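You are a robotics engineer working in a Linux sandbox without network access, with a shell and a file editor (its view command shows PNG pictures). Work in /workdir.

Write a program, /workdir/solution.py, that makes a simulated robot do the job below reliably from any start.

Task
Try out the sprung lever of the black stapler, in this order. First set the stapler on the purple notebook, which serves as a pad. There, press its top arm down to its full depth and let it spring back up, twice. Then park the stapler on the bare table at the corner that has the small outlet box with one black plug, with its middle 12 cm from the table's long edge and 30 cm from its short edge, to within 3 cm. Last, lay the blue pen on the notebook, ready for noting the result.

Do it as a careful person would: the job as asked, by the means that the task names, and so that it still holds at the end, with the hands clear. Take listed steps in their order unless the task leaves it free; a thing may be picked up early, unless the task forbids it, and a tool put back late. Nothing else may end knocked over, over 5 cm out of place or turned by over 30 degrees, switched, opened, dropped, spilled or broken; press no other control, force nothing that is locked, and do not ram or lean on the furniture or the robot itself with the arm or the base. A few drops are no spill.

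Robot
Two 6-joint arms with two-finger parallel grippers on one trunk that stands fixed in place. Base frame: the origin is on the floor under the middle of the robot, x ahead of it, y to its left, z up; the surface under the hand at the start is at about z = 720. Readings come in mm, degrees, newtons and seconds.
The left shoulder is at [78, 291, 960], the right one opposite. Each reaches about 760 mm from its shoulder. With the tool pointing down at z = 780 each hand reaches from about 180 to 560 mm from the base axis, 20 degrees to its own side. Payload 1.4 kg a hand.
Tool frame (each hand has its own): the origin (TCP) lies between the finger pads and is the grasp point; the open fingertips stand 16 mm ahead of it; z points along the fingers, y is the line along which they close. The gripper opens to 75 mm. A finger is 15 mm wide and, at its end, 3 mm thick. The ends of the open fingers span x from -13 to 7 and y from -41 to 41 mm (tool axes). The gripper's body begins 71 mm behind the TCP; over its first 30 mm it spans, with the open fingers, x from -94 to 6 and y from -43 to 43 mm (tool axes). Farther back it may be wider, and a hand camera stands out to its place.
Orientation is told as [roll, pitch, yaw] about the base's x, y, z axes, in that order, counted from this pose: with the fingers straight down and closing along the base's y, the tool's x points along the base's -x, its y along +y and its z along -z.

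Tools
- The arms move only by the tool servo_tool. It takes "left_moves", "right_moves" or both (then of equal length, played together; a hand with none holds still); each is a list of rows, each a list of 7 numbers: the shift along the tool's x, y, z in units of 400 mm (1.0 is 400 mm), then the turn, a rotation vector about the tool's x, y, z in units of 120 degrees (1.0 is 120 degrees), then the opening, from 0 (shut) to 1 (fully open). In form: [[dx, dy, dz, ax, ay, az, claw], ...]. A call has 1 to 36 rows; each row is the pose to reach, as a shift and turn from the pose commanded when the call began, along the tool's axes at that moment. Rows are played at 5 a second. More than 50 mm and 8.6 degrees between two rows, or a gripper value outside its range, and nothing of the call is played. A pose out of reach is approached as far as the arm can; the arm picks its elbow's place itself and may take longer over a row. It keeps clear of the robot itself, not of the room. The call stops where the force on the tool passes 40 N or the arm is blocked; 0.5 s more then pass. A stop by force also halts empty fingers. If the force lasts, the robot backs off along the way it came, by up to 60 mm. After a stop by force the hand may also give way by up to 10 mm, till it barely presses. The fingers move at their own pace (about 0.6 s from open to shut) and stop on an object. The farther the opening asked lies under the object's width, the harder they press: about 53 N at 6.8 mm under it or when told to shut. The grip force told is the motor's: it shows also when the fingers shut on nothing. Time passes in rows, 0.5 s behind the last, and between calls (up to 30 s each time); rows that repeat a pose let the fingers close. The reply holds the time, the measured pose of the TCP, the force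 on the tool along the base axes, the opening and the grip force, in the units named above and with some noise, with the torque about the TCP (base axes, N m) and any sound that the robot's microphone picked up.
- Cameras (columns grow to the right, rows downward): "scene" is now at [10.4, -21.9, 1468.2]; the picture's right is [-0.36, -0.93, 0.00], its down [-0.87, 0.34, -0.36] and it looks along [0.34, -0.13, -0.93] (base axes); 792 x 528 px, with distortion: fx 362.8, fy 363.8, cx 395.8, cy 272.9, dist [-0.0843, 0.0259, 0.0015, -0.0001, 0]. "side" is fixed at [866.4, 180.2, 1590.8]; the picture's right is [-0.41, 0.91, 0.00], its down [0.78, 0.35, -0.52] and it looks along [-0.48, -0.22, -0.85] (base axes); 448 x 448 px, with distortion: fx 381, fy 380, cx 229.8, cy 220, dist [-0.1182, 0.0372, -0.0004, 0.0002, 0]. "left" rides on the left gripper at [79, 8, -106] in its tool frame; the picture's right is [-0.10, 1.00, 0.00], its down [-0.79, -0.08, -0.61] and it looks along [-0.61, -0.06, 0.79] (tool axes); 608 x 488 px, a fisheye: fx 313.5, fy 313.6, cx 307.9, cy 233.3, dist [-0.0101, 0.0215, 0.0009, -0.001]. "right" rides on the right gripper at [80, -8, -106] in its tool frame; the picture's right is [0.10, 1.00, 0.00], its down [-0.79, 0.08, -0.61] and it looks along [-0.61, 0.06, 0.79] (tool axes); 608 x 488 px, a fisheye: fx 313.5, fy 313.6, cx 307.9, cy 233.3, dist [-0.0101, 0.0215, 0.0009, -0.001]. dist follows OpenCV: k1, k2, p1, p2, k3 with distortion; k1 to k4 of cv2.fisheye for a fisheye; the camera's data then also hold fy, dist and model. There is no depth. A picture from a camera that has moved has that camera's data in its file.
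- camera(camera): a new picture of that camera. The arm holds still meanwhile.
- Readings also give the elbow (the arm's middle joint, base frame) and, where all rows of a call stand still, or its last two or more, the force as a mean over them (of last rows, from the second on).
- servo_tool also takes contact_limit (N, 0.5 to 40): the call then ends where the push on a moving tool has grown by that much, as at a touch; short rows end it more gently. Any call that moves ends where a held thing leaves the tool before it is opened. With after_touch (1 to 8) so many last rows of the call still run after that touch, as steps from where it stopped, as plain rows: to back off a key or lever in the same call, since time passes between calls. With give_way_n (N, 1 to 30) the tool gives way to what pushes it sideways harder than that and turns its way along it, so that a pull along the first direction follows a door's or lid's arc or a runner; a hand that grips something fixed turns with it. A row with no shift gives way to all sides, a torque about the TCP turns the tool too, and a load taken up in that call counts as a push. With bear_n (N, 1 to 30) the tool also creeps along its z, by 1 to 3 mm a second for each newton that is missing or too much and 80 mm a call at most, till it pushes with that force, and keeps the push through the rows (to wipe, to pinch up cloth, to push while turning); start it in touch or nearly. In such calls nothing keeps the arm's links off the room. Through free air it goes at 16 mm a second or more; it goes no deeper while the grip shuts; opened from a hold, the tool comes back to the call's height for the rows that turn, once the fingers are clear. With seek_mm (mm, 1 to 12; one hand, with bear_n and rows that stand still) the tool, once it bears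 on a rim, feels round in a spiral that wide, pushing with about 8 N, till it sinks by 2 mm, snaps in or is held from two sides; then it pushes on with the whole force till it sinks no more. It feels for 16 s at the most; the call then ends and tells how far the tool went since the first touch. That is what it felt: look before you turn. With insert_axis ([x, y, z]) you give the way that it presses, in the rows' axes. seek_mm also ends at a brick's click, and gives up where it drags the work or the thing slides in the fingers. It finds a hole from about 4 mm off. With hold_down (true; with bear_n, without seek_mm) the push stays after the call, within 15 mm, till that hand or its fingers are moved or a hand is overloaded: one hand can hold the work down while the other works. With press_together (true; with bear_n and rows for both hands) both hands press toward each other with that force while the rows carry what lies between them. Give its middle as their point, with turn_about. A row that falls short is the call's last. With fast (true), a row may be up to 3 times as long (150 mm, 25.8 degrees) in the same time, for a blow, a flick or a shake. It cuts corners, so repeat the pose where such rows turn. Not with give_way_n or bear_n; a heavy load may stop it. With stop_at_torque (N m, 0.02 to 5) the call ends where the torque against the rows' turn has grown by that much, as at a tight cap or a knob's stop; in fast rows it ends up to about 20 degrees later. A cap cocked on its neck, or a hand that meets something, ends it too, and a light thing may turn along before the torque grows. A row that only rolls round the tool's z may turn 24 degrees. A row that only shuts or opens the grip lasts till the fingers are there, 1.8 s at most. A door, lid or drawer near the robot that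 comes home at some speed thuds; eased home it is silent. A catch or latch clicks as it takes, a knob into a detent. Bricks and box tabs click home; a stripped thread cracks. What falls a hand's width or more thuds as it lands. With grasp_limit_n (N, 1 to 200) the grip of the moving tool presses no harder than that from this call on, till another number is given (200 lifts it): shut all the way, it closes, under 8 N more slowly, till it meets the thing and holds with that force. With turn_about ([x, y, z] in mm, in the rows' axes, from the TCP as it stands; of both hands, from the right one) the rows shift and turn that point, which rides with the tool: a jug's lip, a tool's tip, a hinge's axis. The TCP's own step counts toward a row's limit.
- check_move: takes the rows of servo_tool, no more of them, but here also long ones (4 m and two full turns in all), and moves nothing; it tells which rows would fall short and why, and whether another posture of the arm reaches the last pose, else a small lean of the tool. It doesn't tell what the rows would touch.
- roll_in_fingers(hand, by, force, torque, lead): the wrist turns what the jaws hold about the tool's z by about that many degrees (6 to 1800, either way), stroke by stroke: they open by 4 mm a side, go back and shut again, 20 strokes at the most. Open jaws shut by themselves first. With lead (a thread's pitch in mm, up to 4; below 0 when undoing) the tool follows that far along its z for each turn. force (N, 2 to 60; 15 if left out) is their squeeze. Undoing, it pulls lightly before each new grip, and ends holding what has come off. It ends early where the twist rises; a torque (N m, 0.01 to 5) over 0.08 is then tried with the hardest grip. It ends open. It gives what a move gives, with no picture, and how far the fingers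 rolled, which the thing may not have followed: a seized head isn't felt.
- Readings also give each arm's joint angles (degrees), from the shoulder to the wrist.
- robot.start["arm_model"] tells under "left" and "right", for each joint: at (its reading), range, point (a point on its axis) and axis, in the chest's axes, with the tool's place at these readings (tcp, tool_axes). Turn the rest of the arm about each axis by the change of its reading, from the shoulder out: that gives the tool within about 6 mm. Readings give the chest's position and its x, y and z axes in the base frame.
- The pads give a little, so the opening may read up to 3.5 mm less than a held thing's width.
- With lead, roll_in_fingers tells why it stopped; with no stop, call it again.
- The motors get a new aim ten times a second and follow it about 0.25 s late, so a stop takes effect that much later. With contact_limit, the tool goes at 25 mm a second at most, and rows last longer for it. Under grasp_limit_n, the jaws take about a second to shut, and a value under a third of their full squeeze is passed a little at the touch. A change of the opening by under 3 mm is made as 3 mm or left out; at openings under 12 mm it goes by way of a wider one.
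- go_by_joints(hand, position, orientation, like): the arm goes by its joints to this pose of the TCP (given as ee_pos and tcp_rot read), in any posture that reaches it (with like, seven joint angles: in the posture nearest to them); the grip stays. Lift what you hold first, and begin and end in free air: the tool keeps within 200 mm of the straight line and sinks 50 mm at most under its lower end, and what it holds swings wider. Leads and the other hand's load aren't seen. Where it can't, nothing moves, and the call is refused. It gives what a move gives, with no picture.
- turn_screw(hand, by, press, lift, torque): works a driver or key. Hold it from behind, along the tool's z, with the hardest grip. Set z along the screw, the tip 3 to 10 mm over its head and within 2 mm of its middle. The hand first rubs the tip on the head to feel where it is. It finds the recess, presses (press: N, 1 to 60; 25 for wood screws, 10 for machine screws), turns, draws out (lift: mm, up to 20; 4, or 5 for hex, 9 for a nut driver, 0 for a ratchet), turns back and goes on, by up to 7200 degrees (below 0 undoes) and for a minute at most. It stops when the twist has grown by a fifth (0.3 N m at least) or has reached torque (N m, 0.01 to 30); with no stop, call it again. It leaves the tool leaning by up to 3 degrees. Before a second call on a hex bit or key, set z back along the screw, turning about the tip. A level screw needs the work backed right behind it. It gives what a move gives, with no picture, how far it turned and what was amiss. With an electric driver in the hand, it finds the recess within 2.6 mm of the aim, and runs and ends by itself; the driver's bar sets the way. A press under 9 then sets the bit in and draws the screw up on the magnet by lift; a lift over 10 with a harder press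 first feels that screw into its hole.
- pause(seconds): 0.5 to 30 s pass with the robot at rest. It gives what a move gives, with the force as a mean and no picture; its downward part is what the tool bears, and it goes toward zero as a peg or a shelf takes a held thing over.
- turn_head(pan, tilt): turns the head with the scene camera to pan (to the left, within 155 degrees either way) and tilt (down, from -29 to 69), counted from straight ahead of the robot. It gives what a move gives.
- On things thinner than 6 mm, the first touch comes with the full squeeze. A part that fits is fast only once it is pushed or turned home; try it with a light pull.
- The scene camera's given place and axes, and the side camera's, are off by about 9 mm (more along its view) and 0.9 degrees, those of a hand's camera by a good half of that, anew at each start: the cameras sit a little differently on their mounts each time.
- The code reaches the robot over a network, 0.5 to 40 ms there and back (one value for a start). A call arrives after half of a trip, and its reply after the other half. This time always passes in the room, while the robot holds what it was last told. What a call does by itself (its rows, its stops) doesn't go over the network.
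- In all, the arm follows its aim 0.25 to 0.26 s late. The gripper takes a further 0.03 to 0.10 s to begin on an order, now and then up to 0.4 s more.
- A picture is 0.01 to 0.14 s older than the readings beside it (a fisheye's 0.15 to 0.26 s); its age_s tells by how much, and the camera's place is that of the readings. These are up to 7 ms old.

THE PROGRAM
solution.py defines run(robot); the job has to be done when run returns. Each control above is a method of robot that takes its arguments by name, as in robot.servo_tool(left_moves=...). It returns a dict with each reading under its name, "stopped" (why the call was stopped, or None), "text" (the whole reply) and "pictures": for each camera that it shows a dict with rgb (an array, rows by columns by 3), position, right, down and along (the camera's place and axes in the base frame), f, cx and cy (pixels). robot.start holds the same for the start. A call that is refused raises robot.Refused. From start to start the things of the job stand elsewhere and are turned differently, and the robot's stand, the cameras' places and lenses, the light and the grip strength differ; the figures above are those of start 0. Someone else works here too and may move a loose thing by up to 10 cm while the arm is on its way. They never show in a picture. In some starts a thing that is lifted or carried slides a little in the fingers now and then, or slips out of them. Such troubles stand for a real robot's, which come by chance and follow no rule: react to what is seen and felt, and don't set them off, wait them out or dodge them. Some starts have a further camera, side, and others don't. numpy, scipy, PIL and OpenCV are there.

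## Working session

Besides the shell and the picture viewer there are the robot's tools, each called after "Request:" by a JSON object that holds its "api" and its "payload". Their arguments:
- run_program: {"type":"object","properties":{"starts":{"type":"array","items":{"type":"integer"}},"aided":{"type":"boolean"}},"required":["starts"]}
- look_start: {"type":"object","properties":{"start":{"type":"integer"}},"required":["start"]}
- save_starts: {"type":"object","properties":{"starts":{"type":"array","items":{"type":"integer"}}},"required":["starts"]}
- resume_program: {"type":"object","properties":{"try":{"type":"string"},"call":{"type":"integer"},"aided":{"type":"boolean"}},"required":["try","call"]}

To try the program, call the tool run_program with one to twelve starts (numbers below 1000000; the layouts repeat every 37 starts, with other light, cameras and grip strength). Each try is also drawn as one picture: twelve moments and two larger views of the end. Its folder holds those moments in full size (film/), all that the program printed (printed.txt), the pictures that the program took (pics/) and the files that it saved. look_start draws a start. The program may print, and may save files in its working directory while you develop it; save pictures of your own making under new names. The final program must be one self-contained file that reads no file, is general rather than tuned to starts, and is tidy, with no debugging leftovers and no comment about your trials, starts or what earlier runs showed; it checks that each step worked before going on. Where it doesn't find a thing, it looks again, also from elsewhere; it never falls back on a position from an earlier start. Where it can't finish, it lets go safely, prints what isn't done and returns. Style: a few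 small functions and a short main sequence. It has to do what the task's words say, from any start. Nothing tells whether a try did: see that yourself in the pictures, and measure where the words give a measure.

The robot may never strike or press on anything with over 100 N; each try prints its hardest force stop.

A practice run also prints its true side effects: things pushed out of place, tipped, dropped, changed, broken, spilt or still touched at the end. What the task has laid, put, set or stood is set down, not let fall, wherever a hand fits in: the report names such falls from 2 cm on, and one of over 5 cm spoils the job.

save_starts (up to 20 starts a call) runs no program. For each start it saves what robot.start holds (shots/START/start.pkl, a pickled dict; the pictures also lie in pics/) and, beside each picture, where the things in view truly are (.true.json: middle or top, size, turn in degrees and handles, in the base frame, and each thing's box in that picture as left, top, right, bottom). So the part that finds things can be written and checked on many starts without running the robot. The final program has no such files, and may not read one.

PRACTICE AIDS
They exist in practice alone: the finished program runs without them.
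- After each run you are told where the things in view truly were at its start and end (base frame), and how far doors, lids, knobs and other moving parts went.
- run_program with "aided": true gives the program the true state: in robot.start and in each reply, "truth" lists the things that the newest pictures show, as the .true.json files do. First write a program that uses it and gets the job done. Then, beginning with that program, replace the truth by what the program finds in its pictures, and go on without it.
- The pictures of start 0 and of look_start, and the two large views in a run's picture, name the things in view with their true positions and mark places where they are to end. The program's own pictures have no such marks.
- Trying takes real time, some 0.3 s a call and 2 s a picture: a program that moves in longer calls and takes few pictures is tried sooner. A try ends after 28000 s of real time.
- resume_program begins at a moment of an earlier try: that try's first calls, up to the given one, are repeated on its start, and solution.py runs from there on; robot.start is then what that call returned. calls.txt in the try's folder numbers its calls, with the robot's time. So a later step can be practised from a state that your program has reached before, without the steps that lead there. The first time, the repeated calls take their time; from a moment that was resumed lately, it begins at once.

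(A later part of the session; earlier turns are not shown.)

View /tmp/m.png

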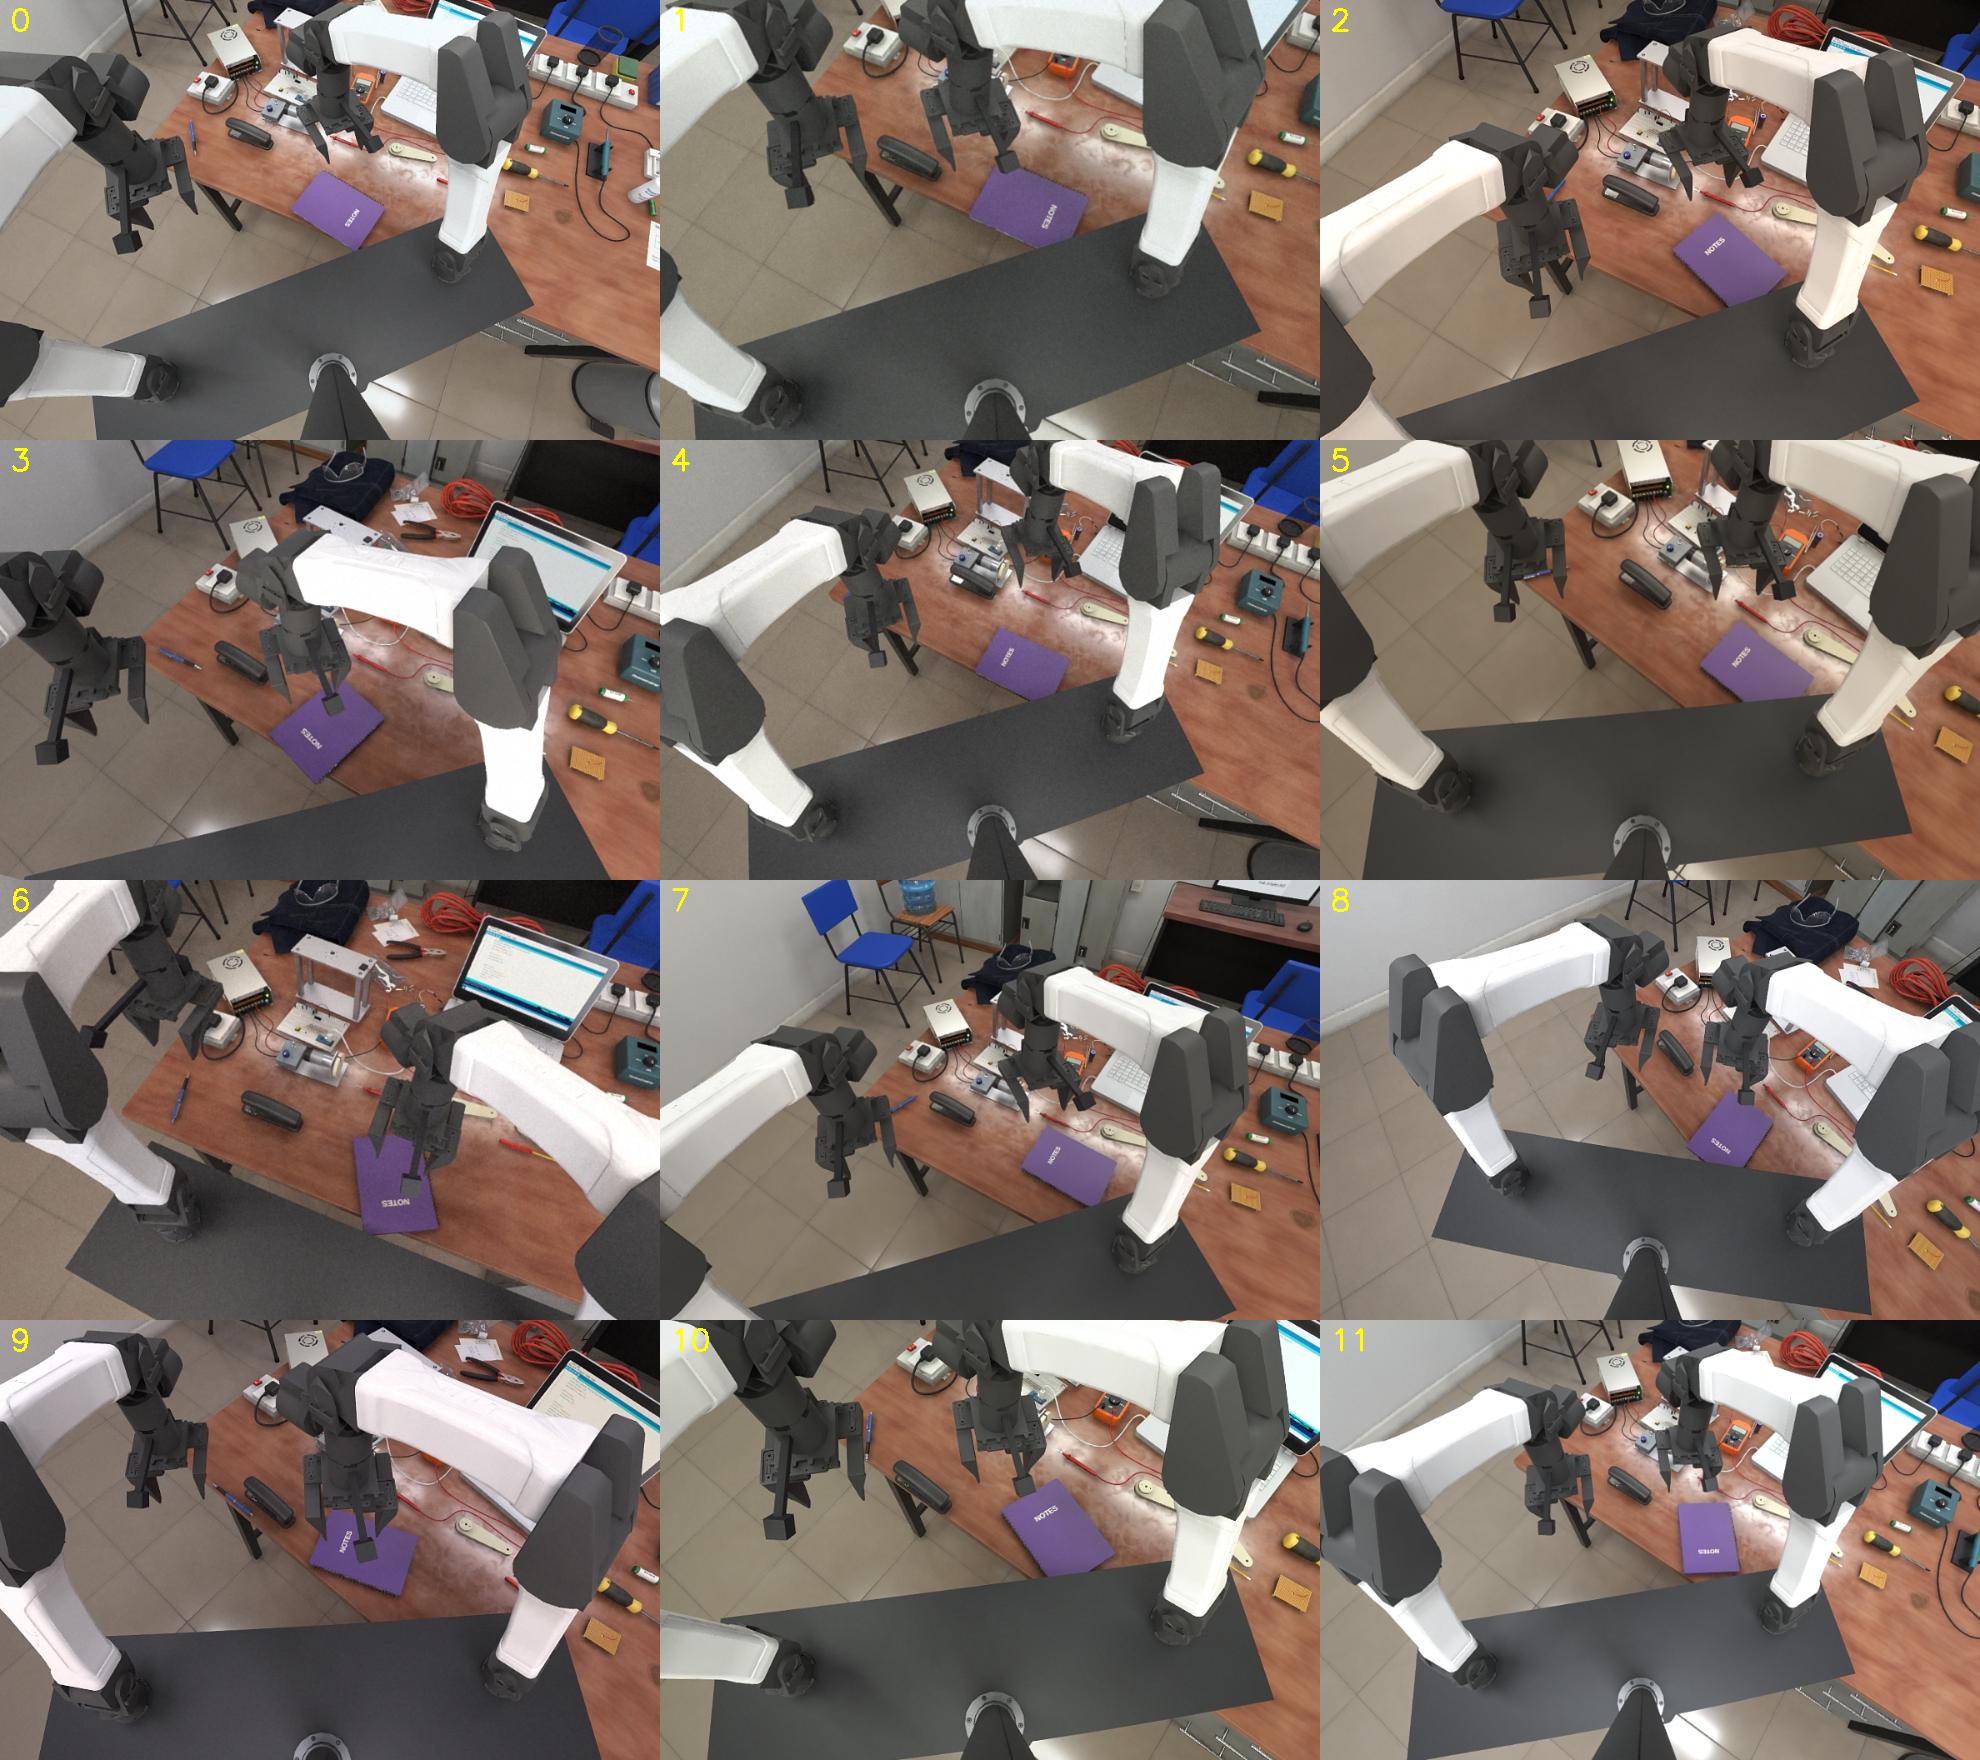

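```bash
cd /workdir; python3 - <<'E'
import pickle,cv2,numpy as np,json
ims=[]
for i in range(12):
    s=pickle.load(open(f'shots/{i}/start.pkl','rb'))
    row=[]
    for cam in ['scene','side']:
        J=json.load(open(f'shots/{i}/pics/000_{cam}.true.json'))
        b=[t.get('box') for t in J['things'] if t['name']=='stapler']
        im=s['pictures'][cam]['rgb'][:,:,::-1].copy()
        if b and b[0]:
            b=b[0]; cx,cy=(b[0]+b[2])/2,(b[1]+b[3])/2
            c=cv2.getRectSubPix(im,(110,110),(cx,cy))
        else: c=np.zeros((110,110,3),np.uint8)
        c=cv2.resize(c,(330,330),interpolation=cv2.INTER_CUBIC)
        cv2.putText(c,str(i),(10,30),0,1,(0,255,255),2)
        row.append(c)
    ims.append(np.hstack(row))
cv2.imwrite('/tmp/m.png',np.vstack([np.hstack(ims[i:i+3]) for i in range(0,12,3)]))
for i in range(27):
    s=pickle.load(open(f'shots/{i}/start.pkl','rb'))
    p=s['pictures']['scene']
    d={}
    import glob
    for f in glob.glob(f'shots/{i}/pics/*.true.json'):
        for t in json.load(open(f))['things']: d[t['name']]=t
    a=d.get('stapler arm')
    print(i,p['position'],p['f'],p['rgb'].shape,s['pictures']['left']['f'],s['left_ee_pos'],s['right_ee_pos'],d['stapler']['size'],a and (a['handles'],a['pivot'],a['shut_open']))
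E
```

```text
0 [  10.4  -21.9 1468.2] 362.8 (528, 792, 3) 313.5 [292.6, 161.8, 1016.6] [351.8, -178.9, 938.0] [150.0, 38.0, 32.0] ([[665.0, 23.0, 776.0]], [595.0, -47.0, 744.0], [0.0, 9.0])
1 [  11.6  -18.7 1468.2] 457.9 (528, 792, 3) 313.5 [314.2, 112.7, 970.3] [315.8, -99.6, 937.4] [150.0, 38.0, 32.0] ([[501.0, 50.0, 776.0]], [431.0, -20.0, 744.0], [0.0, 9.0])
2 [  22.7  -22.6 1477.8] 447.4 (528, 792, 3) 313.5 [269.6, 47.5, 938.3] [357.0, -241.6, 937.9] [150.0, 38.0, 32.0] ([[544.0, -104.0, 776.0]], [474.0, -174.0, 744.0], [0.0, 9.0])
3 [  27.3  -18.5 1480.9] 431.2 (528, 792, 3) 313.5 [318.2, 232.2, 987.7] [328.2, -62.0, 937.6] [150.0, 38.0, 32.0] ([[578.0, 104.0, 776.0]], [508.0, 34.0, 744.0], [0.0, 9.0])
4 [  13.8  -17.9 1469.6] 365.5 (528, 792, 3) 313.5 [324.5, 85.1, 938.0] [398.3, -237.7, 937.0] [150.0, 38.0, 32.0] ([[605.0, -103.0, 776.0]], [535.0, -173.0, 744.0], [0.0, 9.0])
5 [  14.2   -6.8 1468.2] 422.9 (528, 792, 3) 313.5 [362.5, 151.6, 940.7] [341.0, -199.1, 937.2] [150.0, 38.0, 32.0] ([[527.0, -25.0, 776.0]], [457.0, -95.0, 744.0], [0.0, 9.0])
6 [  20.8   26.4 1477.3] 436.8 (528, 792, 3) 313.5 [285.5, 400.7, 1010.0] [271.8, 2.0, 938.2] [150.0, 38.0, 32.0] ([[354.0, 336.0, 776.0]], [354.0, 237.0, 744.0], [0.0, 9.0])
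7 [  30.1  -21.9 1485. ] 372.4 (528, 792, 3) 313.5 [312.3, 119.2, 972.9] [330.4, -216.6, 983.2] [150.0, 38.0, 32.0] ([[586.0, -30.0, 776.0]], [516.0, -100.0, 744.0], [0.0, 9.0])
8 [  15.4    9.4 1469.4] 348.5 (528, 792, 3) 313.5 [313.3, 111.8, 963.3] [314.3, -109.2, 937.9] [150.0, 38.0, 32.0] ([[527.0, 30.0, 776.0]], [457.0, -40.0, 744.0], [0.0, 9.0])
9 [  19.2   -5.5 1471.9] 435.9 (528, 792, 3) 313.5 [387.5, 225.6, 937.9] [268.8, -52.9, 988.1] [150.0, 38.0, 32.0] ([[511.0, 125.0, 776.0]], [441.0, 55.0, 744.0], [0.0, 9.0])
10 [  14.1   -7.9 1468.3] 447.4 (528, 792, 3) 313.5 [277.3, 186.9, 1006.9] [325.5, -67.0, 937.8] [150.0, 38.0, 32.0] ([[455.0, 125.0, 776.0]], [385.0, 55.0, 744.0], [0.0, 9.0])
11 [  16.5  -10.3 1470.2] 357.2 (528, 792, 3) 313.5 [321.4, 86.7, 938.5] [357.1, -166.7, 937.7] [150.0, 38.0, 32.0] ([[536.0, -27.0, 776.0]], [466.0, -97.0, 744.0], [0.0, 9.0])
12 [  11.8  -18.2 1468.3] 342.9 (528, 792, 3) 313.5 [320.7, 97.2, 959.5] [351.5, -177.5, 964.1] [150.0, 38.0, 32.0] ([[453.0, -13.0, 776.0]], [383.0, -83.0, 744.0], [0.0, 9.0])
13 [  23.4  -27.7 1480. ] 449.3 (528, 792, 3) 313.5 [318.8, 94.0, 974.5] [405.2, -265.8, 936.0] [150.0, 38.0, 32.0] ([[605.0, -86.0, 776.0]], [535.0, -156.0, 744.0], [0.0, 9.0])
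14 [  24.5   -5.2 1476.2] 357.5 (528, 792, 3) 313.5 [373.2, 203.6, 938.1] [300.3, -145.0, 972.0] [150.0, 38.0, 32.0] ([[526.0, 7.0, 776.0]], [456.0, -63.0, 744.0], [0.0, 9.0])
15 [  24.5  -11.9 1477. ] 361.7 (528, 792, 3) 313.5 [287.8, 169.6, 1000.1] [266.4, -55.0, 975.7] [150.0, 38.0, 32.0] ([[450.0, 94.0, 776.0]], [380.0, 24.0, 744.0], [0.0, 9.0])
16 [  15.8    4.7 1469.2] 419.3 (528, 792, 3) 313.5 [369.3, 135.5, 937.4] [302.9, -139.7, 962.0] [150.0, 38.0, 32.0] ([[470.0, 89.0, 776.0]], [400.0, 19.0, 744.0], [0.0, 9.0])
17 [  19.6  -22.2 1475. ] 450.7 (528, 792, 3) 313.5 [305.7, 132.3, 990.0] [259.2, -88.3, 990.2] [150.0, 38.0, 32.0] ([[499.0, 25.0, 776.0]], [429.0, -45.0, 744.0], [0.0, 9.0])
18 [  21.3  -10.  1473.9] 448.0 (528, 792, 3) 313.5 [294.1, 156.0, 1009.4] [314.7, -110.8, 938.4] [150.0, 38.0, 32.0] ([[539.0, 31.0, 776.0]], [469.0, -39.0, 744.0], [0.0, 9.0])
19 [  14.7   -7.3 1468.6] 381.1 (528, 792, 3) 313.5 [315.6, 105.3, 937.9] [284.4, -174.1, 992.3] [150.0, 38.0, 32.0] ([[457.0, 33.0, 776.0]], [387.0, -37.0, 744.0], [0.0, 9.0])
20 [  25.8   11.8 1478.2] 372.1 (528, 792, 3) 313.5 [285.2, 172.3, 995.0] [314.8, -106.6, 968.3] [150.0, 38.0, 32.0] ([[648.0, 52.0, 776.0]], [578.0, -18.0, 744.0], [0.0, 9.0])
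21 [  13.7   13.8 1468.8] 377.9 (528, 792, 3) 313.5 [251.5, 102.5, 1012.0] [316.0, -104.7, 972.5] [150.0, 38.0, 32.0] ([[631.0, 17.0, 776.0]], [561.0, -53.0, 744.0], [0.0, 9.0])
22 [  29.3  -31.2 1487.5] 364.9 (528, 792, 3) 313.5 [336.6, 209.4, 987.1] [368.0, -142.7, 938.1] [150.0, 38.0, 32.0] ([[504.0, 54.0, 776.0]], [434.0, -16.0, 744.0], [0.0, 9.0])
23 [  22.8  -10.7 1475.5] 395.6 (528, 792, 3) 313.5 [356.7, 170.9, 937.7] [309.7, -127.5, 1001.9] [150.0, 38.0, 32.0] ([[585.0, -1.0, 776.0]], [515.0, -71.0, 744.0], [0.0, 9.0])
24 [  24.2   -4.9 1476. ] 377.7 (528, 792, 3) 313.5 [333.3, 215.1, 937.6] [314.9, -105.9, 980.1] [150.0, 38.0, 32.0] ([[645.0, 71.0, 776.0]], [575.0, 1.0, 744.0], [0.0, 9.0])
25 [  13.5   11.2 1468.2] 342.3 (528, 792, 3) 313.5 [337.7, 203.8, 977.8] [318.2, -97.0, 959.5] [150.0, 38.0, 32.0] ([[521.0, 105.0, 776.0]], [451.0, 35.0, 744.0], [0.0, 9.0])
26 [  18.   -20.  1454.4] 454.3 (528, 792, 3) 313.5 [259.7, 89.4, 1011.3] [298.6, -147.9, 962.1] [150.0, 38.0, 32.0] ([[474.0, -6.0, 776.0]], [404.0, -76.0, 744.0], [0.0, 9.0])
```

View /tmp/m.png

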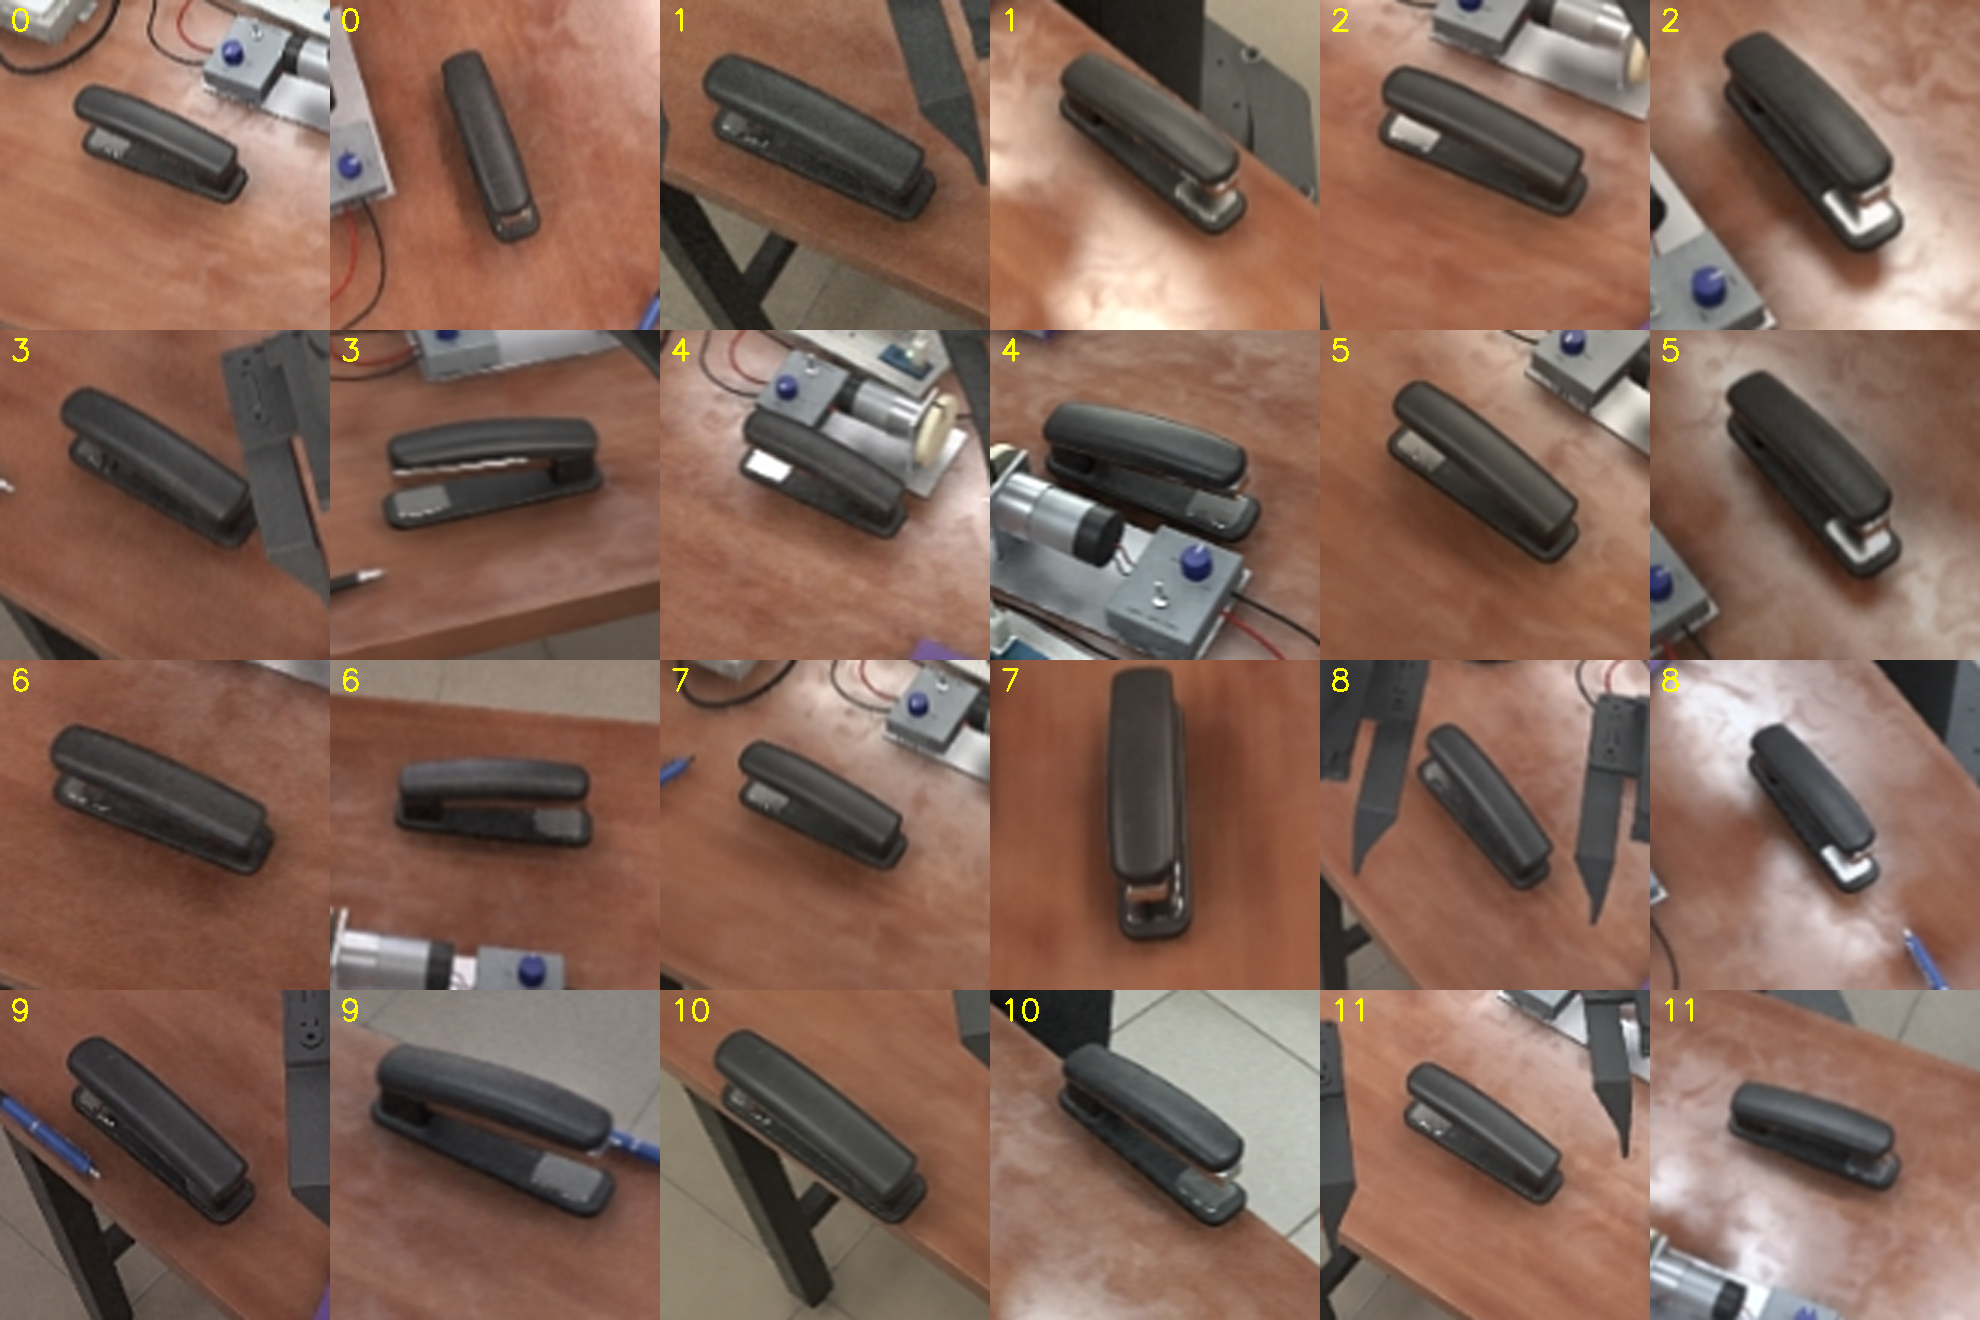

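```bash
mkdir -p /workdir/dev; cd /workdir/dev; cat > common.py <<'E'
import pickle,json,glob,numpy as np
from scipy.spatial.transform import Rotation as Rot
def start(i): return pickle.load(open(f'/workdir/shots/{i}/start.pkl','rb'))
def truth(i):
    d={}
    for f in glob.glob(f'/workdir/shots/{i}/pics/*.true.json'):
        for t in json.load(open(f))['things']: d[t['name']]=t
    return d
def table(i):
    d=truth(i)
    yaw=np.radians(d['stapler']['yaw']+180); u=np.array([np.cos(yaw),np.sin(yaw)]); n=np.array([-u[1],u[0]])
    if 'table front edge' in d: c=np.array(d['table front edge']['top'][:2])
    else:
        c=np.array(d['speed knob']['centre'][:2])-541.7*u+164*n
    return c+850*u+125*n,u,n
E
python3 - <<'E'
from common import *
for i in range(27):
    d=truth(i); C,u,n=table(i)
    def tc(k):
        p=np.array(d[k]['centre'][:2])-C; return (int(-p@u),int(-p@n),int((d[k].get('yaw',0)-d['stapler']['yaw'])%180))
    def ds(p): return (int(np.hypot(p[0]-60,p[1]-300)),int(np.hypot(p[0]-60,p[1]+300)))
    g=C-300*u-120*n
    pen=d['pen']['centre']; rel=(d['pen']['yaw']-np.degrees(np.arctan2(pen[1]-300,pen[0]-60))+90)%180-90
    print(i,'st',tc('stapler'),'nb',tc('notebook'),'pen',tc('pen'),'rig',tc('motor test rig') if 'motor test rig' in d else '', '| LR st',ds(d['stapler']['centre']),'nb',ds(d['notebook']['centre']),'goal',ds(g),'pen',ds(pen),int(rel))
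E
```

```text
0 st (293, 183, 0) nb (629, 74, 79) pen (125, 116, 130) rig (370, 301, 0) | LR st (652, 648) nb (533, 294) goal (590, 625) pen (662, 795) 7
1 st (340, 49, 0) nb (621, 69, 90) pen (60, 71, 159) rig (369, 302, 0) | LR st (497, 523) nb (541, 252) goal (575, 575) pen (633, 803) 32
2 st (369, 187, 0) nb (640, 134, 68) pen (186, 104, 87) rig (370, 301, 0) | LR st (627, 485) nb (629, 226) goal (566, 527) pen (579, 635) -23
3 st (297, 114, 0) nb (559, 87, 165) pen (142, 50, 5) rig (369, 301, 0) | LR st (537, 616) nb (483, 354) goal (542, 615) pen (557, 766) 57
4 st (375, 230, 0) nb (620, 64, 91) pen (67, 64, 92) rig (369, 302, 0) | LR st (672, 542) nb (536, 252) goal (575, 575) pen (624, 796) -34
5 st (324, 170, 0) nb (652, 161, 88) pen (99, 44, 55) rig (369, 302, 0) | LR st (563, 503) nb (611, 201) goal (516, 516) pen (519, 710) -68
6 st (344, 133, 0) nb (654, 90, 27) pen (119, 93, 107) rig (370, 301, 0) | LR st (294, 664) nb (401, 380) goal (282, 698) pen (336, 859) -24
7 st (287, 166, 0) nb (647, 166, 86) pen (130, 101, 70) rig (370, 301, 0) | LR st (613, 553) nb (660, 244) goal (566, 527) pen (598, 688) -45
8 st (285, 132, 0) nb (570, 104, 15) pen (94, 137, 174) rig (369, 302, 0) | LR st (530, 532) nb (527, 248) goal (516, 516) pen (601, 722) 55
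9 st (329, 52, 0) nb (572, 110, 111) pen (246, 8, 2) rig (369, 301, 0) | LR st (469, 580) nb (508, 345) goal (542, 615) pen (463, 663) 61
10 st (320, 13, 0) nb (610, 109, 70) pen (116, 47, 130) rig (370, 301, 0) | LR st (419, 539) nb (529, 259) goal (527, 566) pen (541, 743) 3
11 st (369, 128, 0) nb (642, 131, 38) pen (56, 150, 132) rig (369, 302, 0) | LR st (571, 510) nb (607, 261) goal (575, 575) pen (701, 820) 9
12 st (369, 58, 0) nb (588, 137, 168) pen (194, 81, 89) rig (370, 301, 0) | LR st (498, 446) nb (612, 269) goal (566, 527) pen (555, 622) -21
13 st (313, 217, 0) nb (612, 130, 2) pen (46, 101, 97) rig (370, 301, 0) | LR st (661, 548) nb (614, 245) goal (566, 527) pen (639, 772) -25
14 st (352, 146, 0) nb (570, 98, 96) pen (149, 58, 83) rig (370, 301, 0) | LR st (543, 519) nb (506, 296) goal (527, 566) pen (531, 710) -39
15 st (394, 31, 0) nb (610, 83, 88) pen (138, 119, 177) rig (369, 301, 0) | LR st (431, 514) nb (490, 302) goal (542, 615) pen (615, 775) 52
16 st (285, 48, 0) nb (552, 93, 0) pen (149, 125, 147) rig (370, 301, 0) | LR st (449, 524) nb (511, 264) goal (517, 517) pen (567, 667) 32
17 st (309, 115, 0) nb (551, 113, 89) pen (130, 76, 113) rig (369, 302, 0) | LR st (510, 507) nb (529, 269) goal (516, 516) pen (530, 680) -5
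18 st (327, 189, 0) nb (557, 111, 121) pen (60, 115, 52) rig (370, 301, 0) | LR st (540, 543) nb (467, 303) goal (479, 561) pen (590, 801) -77
19 st (333, 30, 0) nb (659, 110, 3) pen (147, 42, 28) rig (370, 301, 0) | LR st (473, 478) nb (615, 196) goal (566, 527) pen (538, 665) -88
20 st (285, 200, 0) nb (543, 83, 101) pen (121, 59, 168) rig (369, 301, 0) | LR st (623, 646) nb (477, 369) goal (542, 615) pen (578, 788) 39
21 st (321, 213, 0) nb (612, 110, 22) pen (138, 75, 114) rig (369, 301, 0) | LR st (624, 614) nb (516, 306) goal (542, 615) pen (580, 771) -12
22 st (335, 48, 0) nb (550, 102, 98) pen (50, 52, 80) rig (369, 302, 0) | LR st (498, 528) nb (553, 331) goal (575, 575) pen (624, 811) -48
23 st (317, 193, 0) nb (620, 125, 168) pen (50, 134, 35) rig (370, 301, 0) | LR st (595, 565) nb (547, 255) goal (527, 566) pen (650, 815) 88
24 st (224, 186, 0) nb (562, 96, 136) pen (89, 98, 157) rig (370, 301, 0) | LR st (613, 653) nb (502, 303) goal (527, 566) pen (598, 772) 31
25 st (337, 23, 0) nb (634, 117, 53) pen (111, 82, 173) rig (370, 301, 0) | LR st (487, 574) nb (576, 306) goal (590, 625) pen (642, 804) 47
26 st (398, 168, 0) nb (637, 149, 71) pen (142, 136, 140) rig (369, 301, 0) | LR st (509, 467) nb (529, 230) goal (478, 560) pen (558, 718) 18
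```

```bash
cd /workdir/dev; cat > kin.py <<'E'
from common import *
from scipy.optimize import least_squares
IDX=[0,1,3,4,5,6]
class Kin:
    def __init__(s,m,chest=(0,0,960)):
        s.at=np.array(m['at'])[IDX]; s.rng=np.array(m['range'])[IDX]; s.pt=np.array(m['point'])[IDX]+chest; s.ax=np.array(m['axis'])[IDX]
        s.ax/=np.linalg.norm(s.ax,axis=1)[:,None]
        s.tcp=np.array(m['tcp'])+chest; s.R=np.array(m['tool_axes']).T
    def fk(s,q):
        Rs=Rot.from_rotvec(s.ax*np.radians(q-s.at)[:,None]).as_matrix()
        p=s.tcp.copy();R=s.R.copy()
        for k in range(5,-1,-1):
            p=s.pt[k]+Rs[k]@(p-s.pt[k]);R=Rs[k]@R
        return p,R
    def ik(s,p,R,q0=None,margin=3):
        lo,hi=s.rng[:,0]+margin,s.rng[:,1]-margin
        q0=np.clip(s.at if q0 is None else q0,lo+.1,hi-.1)
        def res(q):
            a,B=s.fk(q); return np.r_[a-p,200*Rot.from_matrix(B@R.T).as_rotvec()]
        r=least_squares(res,q0,bounds=(lo,hi),xtol=1e-4,ftol=1e-4,max_nfev=40)
        return r.x,np.linalg.norm(r.fun)
R0=np.diag([-1.,1,-1])
def pose(yaw,pitch=0,roll=0):
    # pitch>0: fingers lean away from camera side (forward)
    return Rot.from_euler('ZYX',[yaw,-pitch,roll],degrees=True).as_matrix()@R0
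E
python3 - <<'E'
from kin import *
s=start(0); K=Kin(s['arm_model']['left'])
s1=start(1); print(K.fk(np.array(s1['left_joint angles'])[IDX]),s1['left_ee_pos'])
K2=Kin(s['arm_model']['right']); print(K2.fk(np.array(s1['right_joint angles'])[IDX])[0],s1['right_ee_pos'])
print(K.fk(np.array([0,0,90,0,90,0.])));print(K.fk(np.array([0,90,2,0,90,0.])))
print('max reach from the shoulder axis, z=730; rows: yaw rel radial, cols: pitch')
for roll in [0,15,25]:
  print('roll',roll)
  for yaw in [0,20,40,60,80,100,115]:
    row=[]
    for pitch in [-20,0,10,20,30,40,50]:
        R=pose(yaw,pitch,-roll); q=np.array([0,50,80,60,90,-yaw*1.]);best=0
        for r in range(400,780,10):
            q2,e=K.ik(np.array([60+r,300,730.]),R,q)
            if e<1: best=r;q=q2;qb=q2
        row.append(best)
    print(yaw,row,np.round(qb))
E
```

```text
(array([313.71482164, 112.38029572, 970.04940207]), array([[-0.99999637,  0.00363401,  0.00426869],
       [ 0.003565  ,  0.99992563, -0.01301276],
       [-0.00433219, -0.01300902, -0.99991997]])) [314.2, 112.7, 970.3]
[316.0676453  -99.69286939 937.31959073] [315.8, -99.6, 937.4]
(array([ 565.28853   ,  299.95015047, 1240.00067108]), array([[ 6.17280927e-05,  1.38780415e-04,  1.00001374e+00],
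       [-2.52349139e-05,  1.00001684e+00, -1.27079627e-04],
       [-1.00001210e+00, -1.23266231e-05,  4.49616033e-05]]))
(array([829.49788188, 299.92869476, 959.07109202]), array([[-3.48382285e-02,  1.38315150e-04,  9.99406124e-01],
       [-2.24007849e-05,  1.00001684e+00, -1.27030284e-04],
       [-9.99405077e-01, -1.43283412e-05, -3.48550421e-02]]))
max reach from the shoulder axis, z=730; rows: yaw rel radial, cols: pitch
roll 0
0 [400, 490, 530, 570, 610, 650, 690] [-0. 93. 18. 20. 90. -0.]
20 [410, 490, 530, 570, 610, 650, 680] [  3.  90.  22.  20. 108.  15.]
40 [430, 500, 530, 560, 600, 620, 650] [  6.  86.  29.  25. 124.  34.]
60 [460, 510, 530, 550, 570, 590, 600] [  9.  83.  34.  40. 136.  59.]
80 [500, 520, 530, 540, 540, 540, 540] [ 11.  85.  27.  69. 140.  91.]
100 [0, 0, 0, 0, 0, 0, 0] [ 11.  85.  27.  69. 140.  91.]
115 [0, 0, 0, 0, 0, 0, 0] [ 11.  85.  27.  69. 140.  91.]
roll 15
0 [400, 490, 530, 570, 610, 650, 680] [-4. 89. 27. 15. 72. -3.]
20 [430, 510, 550, 590, 630, 660, 690] [-1. 87. 31. 11. 90. 12.]
40 [460, 530, 570, 600, 630, 660, 690] [  3.  95.  14.  22. 108.  27.]
60 [510, 560, 580, 610, 630, 640, 660] [  6.  87.  29.  23. 125.  46.]
80 [560, 580, 590, 600, 610, 610, 610] [  9.  83.  33.  40. 137.  71.]
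100 [0, 0, 0, 0, 0, 0, 0] [  9.  83.  33.  40. 137.  71.]
115 [0, 0, 0, 0, 0, 0, 0] [  9.  83.  33.  40. 137.  71.]
roll 25
0 [400, 480, 520, 560, 600, 640, 670] [-7. 91. 22. 19. 60. -5.]
20 [440, 520, 560, 590, 630, 660, 690] [-4. 87. 33.  7. 78. 11.]
40 [490, 560, 590, 620, 650, 680, 700] [ 0. 89. 30.  8. 97. 25.]
60 [540, 590, 620, 640, 660, 670, 690] [  4.  90.  26.  15. 116.  40.]
80 [600, 620, 630, 640, 650, 650, 660] [  7.  95.  14.  34. 132.  60.]
100 [0, 0, 0, 0, 0, 0, 0] [  7.  95.  14.  34. 132.  60.]
115 [0, 0, 0, 0, 0, 0, 0] [  7.  95.  14.  34. 132.  60.]
```

```bash
cd /workdir; cat > solution.py <<'E'
import numpy as np, pickle
def run(robot):
    out={}
    s=robot.start
    print([k for k in s])
    for hand,sg in (('left',1),('right',-1)):
        try:
            r=robot.go_by_joints(hand=hand,position=[230,sg*540,1040],orientation=[0,0,sg*50])
            print(r['text']); print([k for k in r], list(r['pictures']))
        except robot.Refused as e: print('refused',e)
    r=robot.turn_head(pan=0,tilt=56)
    print(r['text'], list(r['pictures']))
    r=robot.camera(camera='scene'); out['scene']=r['pictures']['scene']
    print(r['text'],[k for k in r])
    r=robot.check_move(left_moves=[[-1.5,0,0.5,0,0,0,1]]); print(r)
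    pickle.dump(out,open('views.pkl','wb'))
E
```

```text
(no output)
```

Request:
{"api": "run_program", "payload": {"starts": [0]}}

```text
start 0: the program ran to its end; ended at 1 s after 5 calls; force stops 0; side effects: none; picture: runs/004_start0/film.png
truly, at the start (base frame, mm): stapler middle [637.0, -5.0, 736.0], turned -135.0 degrees; notebook middle [322.0, -165.0, 726.0], turned 124.0 degrees; stapler arm middle [636.0, -6.0, 761.0], turned to -0.0 degrees (shut 0.0, open 9.0); table front edge top [202.0, -357.0, 720.0], turned -135.0 degrees; pen middle [708.0, 161.0, 725.0], turned 175.0 degrees; test probe middle [526.0, -257.0, 726.0], turned -135.0 degrees; printed wheel middle [615.0, -194.0, 760.0], turned to 0.0 degrees (shut 0.0, open 360.0); long link middle [408.0, -436.0, 728.0], turned -127.0 degrees; red meter lead middle [477.0, -428.0, 726.0]; USB cable middle [625.0, -312.0, 735.0]; motor test rig middle [666.0, -143.0, 751.0], turned -135.0 degrees; insulated screwdriver middle [255.0, -514.0, 726.0], turned 135.0 degrees; USB plug middle [707.0, -209.0, 752.0], turned -141.0 degrees; speed knob middle [701.0, -90.0, 752.0], turned to 0.0 degrees (shut 0.0, open 270.0); meter dial middle [668.0, -379.0, 755.0], turned to 0.0 degrees (shut 0.0, open 270.0); short link middle [281.0, -551.0, 728.0], turned -155.0 degrees
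truly, at the end (base frame, mm): stapler middle [637.0, -5.0, 736.0], turned -135.0 degrees; notebook middle [322.0, -165.0, 726.0], turned 124.0 degrees; stapler arm middle [636.0, -6.0, 761.0], turned to -0.0 degrees (shut 0.0, open 9.0); table front edge top [202.0, -357.0, 720.0], turned -135.0 degrees; pen middle [708.0, 161.0, 725.0], turned 175.0 degrees; test probe middle [526.0, -257.0, 726.0], turned -135.0 degrees; printed wheel middle [615.0, -194.0, 760.0], turned to 0.0 degrees (shut 0.0, open 360.0); long link middle [408.0, -436.0, 728.0], turned -127.0 degrees; red meter lead middle [477.0, -428.0, 726.0]; USB cable middle [625.0, -312.0, 735.0]; motor test rig middle [666.0, -143.0, 751.0], turned -135.0 degrees; insulated screwdriver middle [255.0, -514.0, 726.0], turned 135.0 degrees; USB plug middle [707.0, -209.0, 752.0], turned -141.0 degrees; speed knob middle [701.0, -90.0, 752.0], turned to 0.0 degrees (shut 0.0, open 270.0); meter dial middle [668.0, -379.0, 755.0], turned to 0.0 degrees (shut 0.0, open 270.0); short link middle [281.0, -551.0, 728.0], turned -155.0 degrees
truly, parts that move: stapler arm turns from 0 (shut) to 9 (open) degrees: -0 at the start, -0 to -0 on the way, -0 at the end; printed wheel turns from 0 (shut) to 360 (open) degrees: 0 at the start, 0 to 0 on the way, 0 at the end; speed knob turns from 0 (shut) to 270 (open) degrees: 0 at the start, 0 to 0 on the way, 0 at the end; meter dial turns from 0 (shut) to 270 (open) degrees: 0 at the start, 0 to 0 on the way, 0 at the end
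['stopped', 'text', 't', 'left_ee_pos', 'left_tcp_rot', 'left_force', 'left_moment', 'left_finger_gap', 'left_gripper_force', 'left_joint angles', 'left_elbow', 'right_ee_pos', 'right_tcp_rot', 'right_force', 'right_moment', 'right_finger_gap', 'right_gripper_force', 'right_joint angles', 'right_elbow', 'chest position', 'chest axes', 'head pan, tilt', 'pictures', 'arm_model']
refused it found no way there; nothing moved
refused it found no way there; nothing moved
t: 1.3
left_ee_pos: [292.6, 161.9, 1016.6]
left_tcp_rot: [0.3, -0.2, -0.2]
left_force: [0.0, -0.2, 0.1]
left_moment: [-0.02, -0.03, -0.01]
left_finger_gap: 75.0
left_gripper_force: 0.1
left_joint angles: [26.7, 8.6, 0.0, 87.0, 84.4, 90.3, 26.5]
left_elbow: [113.0, 272.9, 1221.1]
right_ee_pos: [351.8, -179.0, 938.0]
right_tcp_rot: [0.4, -0.2, 0.0]
right_force: [-1.2, 0.3, -0.6]
right_moment: [0.03, -0.01, -0.04]
right_finger_gap: 75.0
right_gripper_force: 0.1
right_joint angles: [19.7, 18.8, 0.0, 92.1, 68.7, 89.7, 19.7]
right_elbow: [158.8, -264.0, 1210.1]
chest position: [-0.1, 0.1, 960.0]
chest axes: [[1.0, 0.0, 0.0], [0.0, 1.0, 0.0], [0.0, 0.0, 1.0]]
head pan, tilt: [-0.1, 56.1] []
taken ['stopped', 'text', 'taken', 'pictures']
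{'stopped': None, 'text': 'left hand would fall short: row 1 (row 1: joint 4 at its end (1 is at the shoulder); short by 476.0 mm and 0.0 degrees; no clear posture reaches the last pose from here)', 'left hand would fall short': 'row 1 (row 1: joint 4 at its end (1 is at the shoulder); short by 476.0 mm and 0.0 degrees; no clear posture reaches the last pose from here)', 'pictures': {}}
```

```bash
cd /workdir; cat > dev/lib0.py <<'E'
import numpy as np, pickle, cv2, time
from scipy.spatial.transform import Rotation as Rot
np.set_printoptions(precision=1,suppress=True,linewidth=160)
IDX=[0,1,3,4,5,6]
DOWN=np.diag([-1.,1,-1])
def attitude(yaw,pitch=0,roll=0):
    return Rot.from_euler('ZYX',[yaw,-pitch,roll],degrees=True).as_matrix()@DOWN
def rotvec(R): return Rot.from_matrix(R).as_rotvec()
class Arm:
    def __init__(s,robot,name):
        s.robot,s.name=robot,name
        m=robot.start['arm_model'][name]; chest=np.array(robot.start['chest position'])
        s.at=np.array(m['at'])[IDX]; s.rng=np.array(m['range'])[IDX]; s.pt=np.array(m['point'])[IDX]+chest; s.ax=np.array(m['axis'])[IDX]
        s.ax/=np.linalg.norm(s.ax,axis=1)[:,None]
        s.tcp=np.array(m['tcp'])+chest; s.R0=Rot.from_matrix(np.array(m['tool_axes']).T).as_matrix()
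        s.read(robot.start); s.cp,s.cR=s.p.copy(),s.R.copy(); s.claw=1.
    def read(s,r):
        s.r=r;n=s.name
        s.p=np.array(r[n+'_ee_pos']); s.R=Rot.from_euler('xyz',r[n+'_tcp_rot'],degrees=True).as_matrix()@DOWN
        s.q=np.array(r[n+'_joint angles'])[IDX]; s.F=np.array(r[n+'_force']); s.gap=r[n+'_finger_gap']
    def fk(s,q):
        Rs=Rot.from_rotvec(s.ax*np.radians(q-s.at)[:,None]).as_matrix()
        p=s.tcp.copy();R=s.R0.copy()
        for k in range(5,-1,-1):
            p=s.pt[k]+Rs[k]@(p-s.pt[k]);R=Rs[k]@R
        return p,R
    def play(s,poses,claw=None,tag='',**kw):
        if claw is not None: s.claw=claw
        for i in range(0,len(poses),36):
            part=poses[i:i+36]
            rows=[[*(s.cR.T@(p-s.cp)/400),*(np.degrees(rotvec(s.cR.T@R))/120),s.claw] for p,R in part]
            r=s.robot.servo_tool(**{s.name+'_moves':[[float(v) for v in row] for row in rows]},**kw)
            s.cp,s.cR=part[-1]; s.read(r)
            print(f"{tag} {s.name} t={r['t']} cmd",s.cp,'err',s.p-s.cp,np.degrees(rotvec(s.R@s.cR.T)),'F',s.F,'gap',s.gap,r[s.name+'_gripper_force'],'q',s.q,r['stopped'] or '')
            if r['stopped']:
                print(r['text']); s.cp,s.cR=s.p.copy(),s.R.copy(); break
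        return r
    def line(s,p,R=None,step=30,hold=1,**kw):
        R=s.cR if R is None else R; p=np.array(p,float)
        w=rotvec(R@s.cR.T); n=int(max(np.linalg.norm(p-s.cp)/step,np.degrees(np.linalg.norm(w))/7))+1
        P=[(s.cp+(p-s.cp)*k/n,Rot.from_rotvec(w*k/n).as_matrix()@s.cR) for k in range(1,n+1)]
        return s.play(P+[P[-1]]*hold,**kw)
    def joints(s,q,**kw):
        n=int(np.abs(q-s.q).max()/3)+1
        P=[s.fk(s.q+(q-s.q)*k/n) for k in range(1,n+1)]
        return s.play(P+[P[-1]],**kw)
E
cat dev/lib0.py > solution.py; cat >> solution.py <<'E'
def run(robot):
    out={}
    L,R=Arm(robot,'left'),Arm(robot,'right')
    for a in (L,R):
        a.joints(np.array([-45,10,88,70,90,0.]))
    robot.turn_head(pan=0,tilt=56)
    out['scene']=robot.camera(camera='scene')['pictures']['scene']
    robot.turn_head(pan=-10,tilt=66)
    out['scene2']=robot.camera(camera='scene')['pictures']['scene']
    pickle.dump(out,open('views.pkl','wb'))
E
```

```text
(no output)
```

Request:
{"api": "run_program", "payload": {"starts": [0]}}

```text
start 0: the program ran to its end; ended at 13 s after 6 calls; force stops 0; side effects: none; picture: runs/005_start0/film.png
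truly, at the start (base frame, mm): stapler middle [637.0, -5.0, 736.0], turned -135.0 degrees; notebook middle [322.0, -165.0, 726.0], turned 124.0 degrees; stapler arm middle [636.0, -6.0, 761.0], turned to -0.0 degrees (shut 0.0, open 9.0); table front edge top [202.0, -357.0, 720.0], turned -135.0 degrees; pen middle [708.0, 161.0, 725.0], turned 175.0 degrees; test probe middle [526.0, -257.0, 726.0], turned -135.0 degrees; printed wheel middle [615.0, -194.0, 760.0], turned to 0.0 degrees (shut 0.0, open 360.0); long link middle [408.0, -436.0, 728.0], turned -127.0 degrees; red meter lead middle [477.0, -428.0, 726.0]; USB cable middle [625.0, -312.0, 735.0]; motor test rig middle [666.0, -143.0, 751.0], turned -135.0 degrees; insulated screwdriver middle [255.0, -514.0, 726.0], turned 135.0 degrees; USB plug middle [707.0, -209.0, 752.0], turned -141.0 degrees; speed knob middle [701.0, -90.0, 752.0], turned to 0.0 degrees (shut 0.0, open 270.0); meter dial middle [668.0, -379.0, 755.0], turned to 0.0 degrees (shut 0.0, open 270.0); short link middle [281.0, -551.0, 728.0], turned -155.0 degrees
truly, at the end (base frame, mm): stapler middle [637.0, -5.0, 736.0], turned -135.0 degrees; notebook middle [322.0, -165.0, 726.0], turned 124.0 degrees; stapler arm middle [636.0, -6.0, 761.0], turned to -0.0 degrees (shut 0.0, open 9.0); table front edge top [202.0, -357.0, 720.0], turned -135.0 degrees; pen middle [708.0, 161.0, 725.0], turned 175.0 degrees; short link middle [281.0, -551.0, 728.0], turned -155.0 degrees; insulated screwdriver middle [255.0, -514.0, 726.0], turned 135.0 degrees; long link middle [408.0, -436.0, 728.0], turned -127.0 degrees; circuit board middle [163.0, -643.0, 726.0], turned -130.0 degrees; enter key middle [444.0, -678.0, 739.0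], slid to -0.0 (shut 0.0, open 2.0); red meter lead middle [477.0, -428.0, 726.0]; cross screwdriver middle [212.0, -750.0, 735.0], turned -131.0 degrees; space bar middle [535.0, -562.0, 739.0], slid to -0.0 (shut 0.0, open 2.0); laptop middle [529.0, -601.0, 729.0], turned -142.0 degrees; solder dispenser middle [290.0, -806.0, 729.0], turned 145.0 degrees; laptop lid middle [621.0, -721.0, 847.0], turned to 112.1 degrees (shut 0.0, open 130.0)
truly, parts that move: stapler arm turns from 0 (shut) to 9 (open) degrees: -0 at the start, -0 to -0 on the way, -0 at the end; printed wheel turns from 0 (shut) to 360 (open) degrees: 0 at the start, 0 to 0 on the way, 0 at the end; speed knob turns from 0 (shut) to 270 (open) degrees: 0 at the start, 0 to 0 on the way, 0 at the end; meter dial turns from 0 (shut) to 270 (open) degrees: 0 at the start, 0 to 0 on the way, 0 at the end; enter key slides from 0 (shut) to 2 (open) mm: -0 at the start, -0 to -0 on the way, -0 at the end; space bar slides from 0 (shut) to 2 (open) mm: -0 at the start, -0 to -0 on the way, -0 at the end; laptop lid turns from 0 (shut) to 130 (open) degrees: 112.1 at the start, 112.1 to 112.1 on the way, 112.1 at the end
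 left t=5.6 cmd [ 288.9  529.  1001.1] err [ 0.8 -1.3  2.1] [ 0.5 -0.2  0. ] F [ 1.6 -1.5  2.4] gap 75.0 0.2 q [-44.7   9.6  88.1  69.9  90.3   0.4] 
 right t=10.7 cmd [ 288.8 -528.8 1001.1] err [-1.8  1.4 -2.4] [ 0.5  0.5 -0. ] F [-0.3  1.  -1.7] gap 75.0 0.0 q [-45.   10.1  88.4  70.2  90.    0. ]
```

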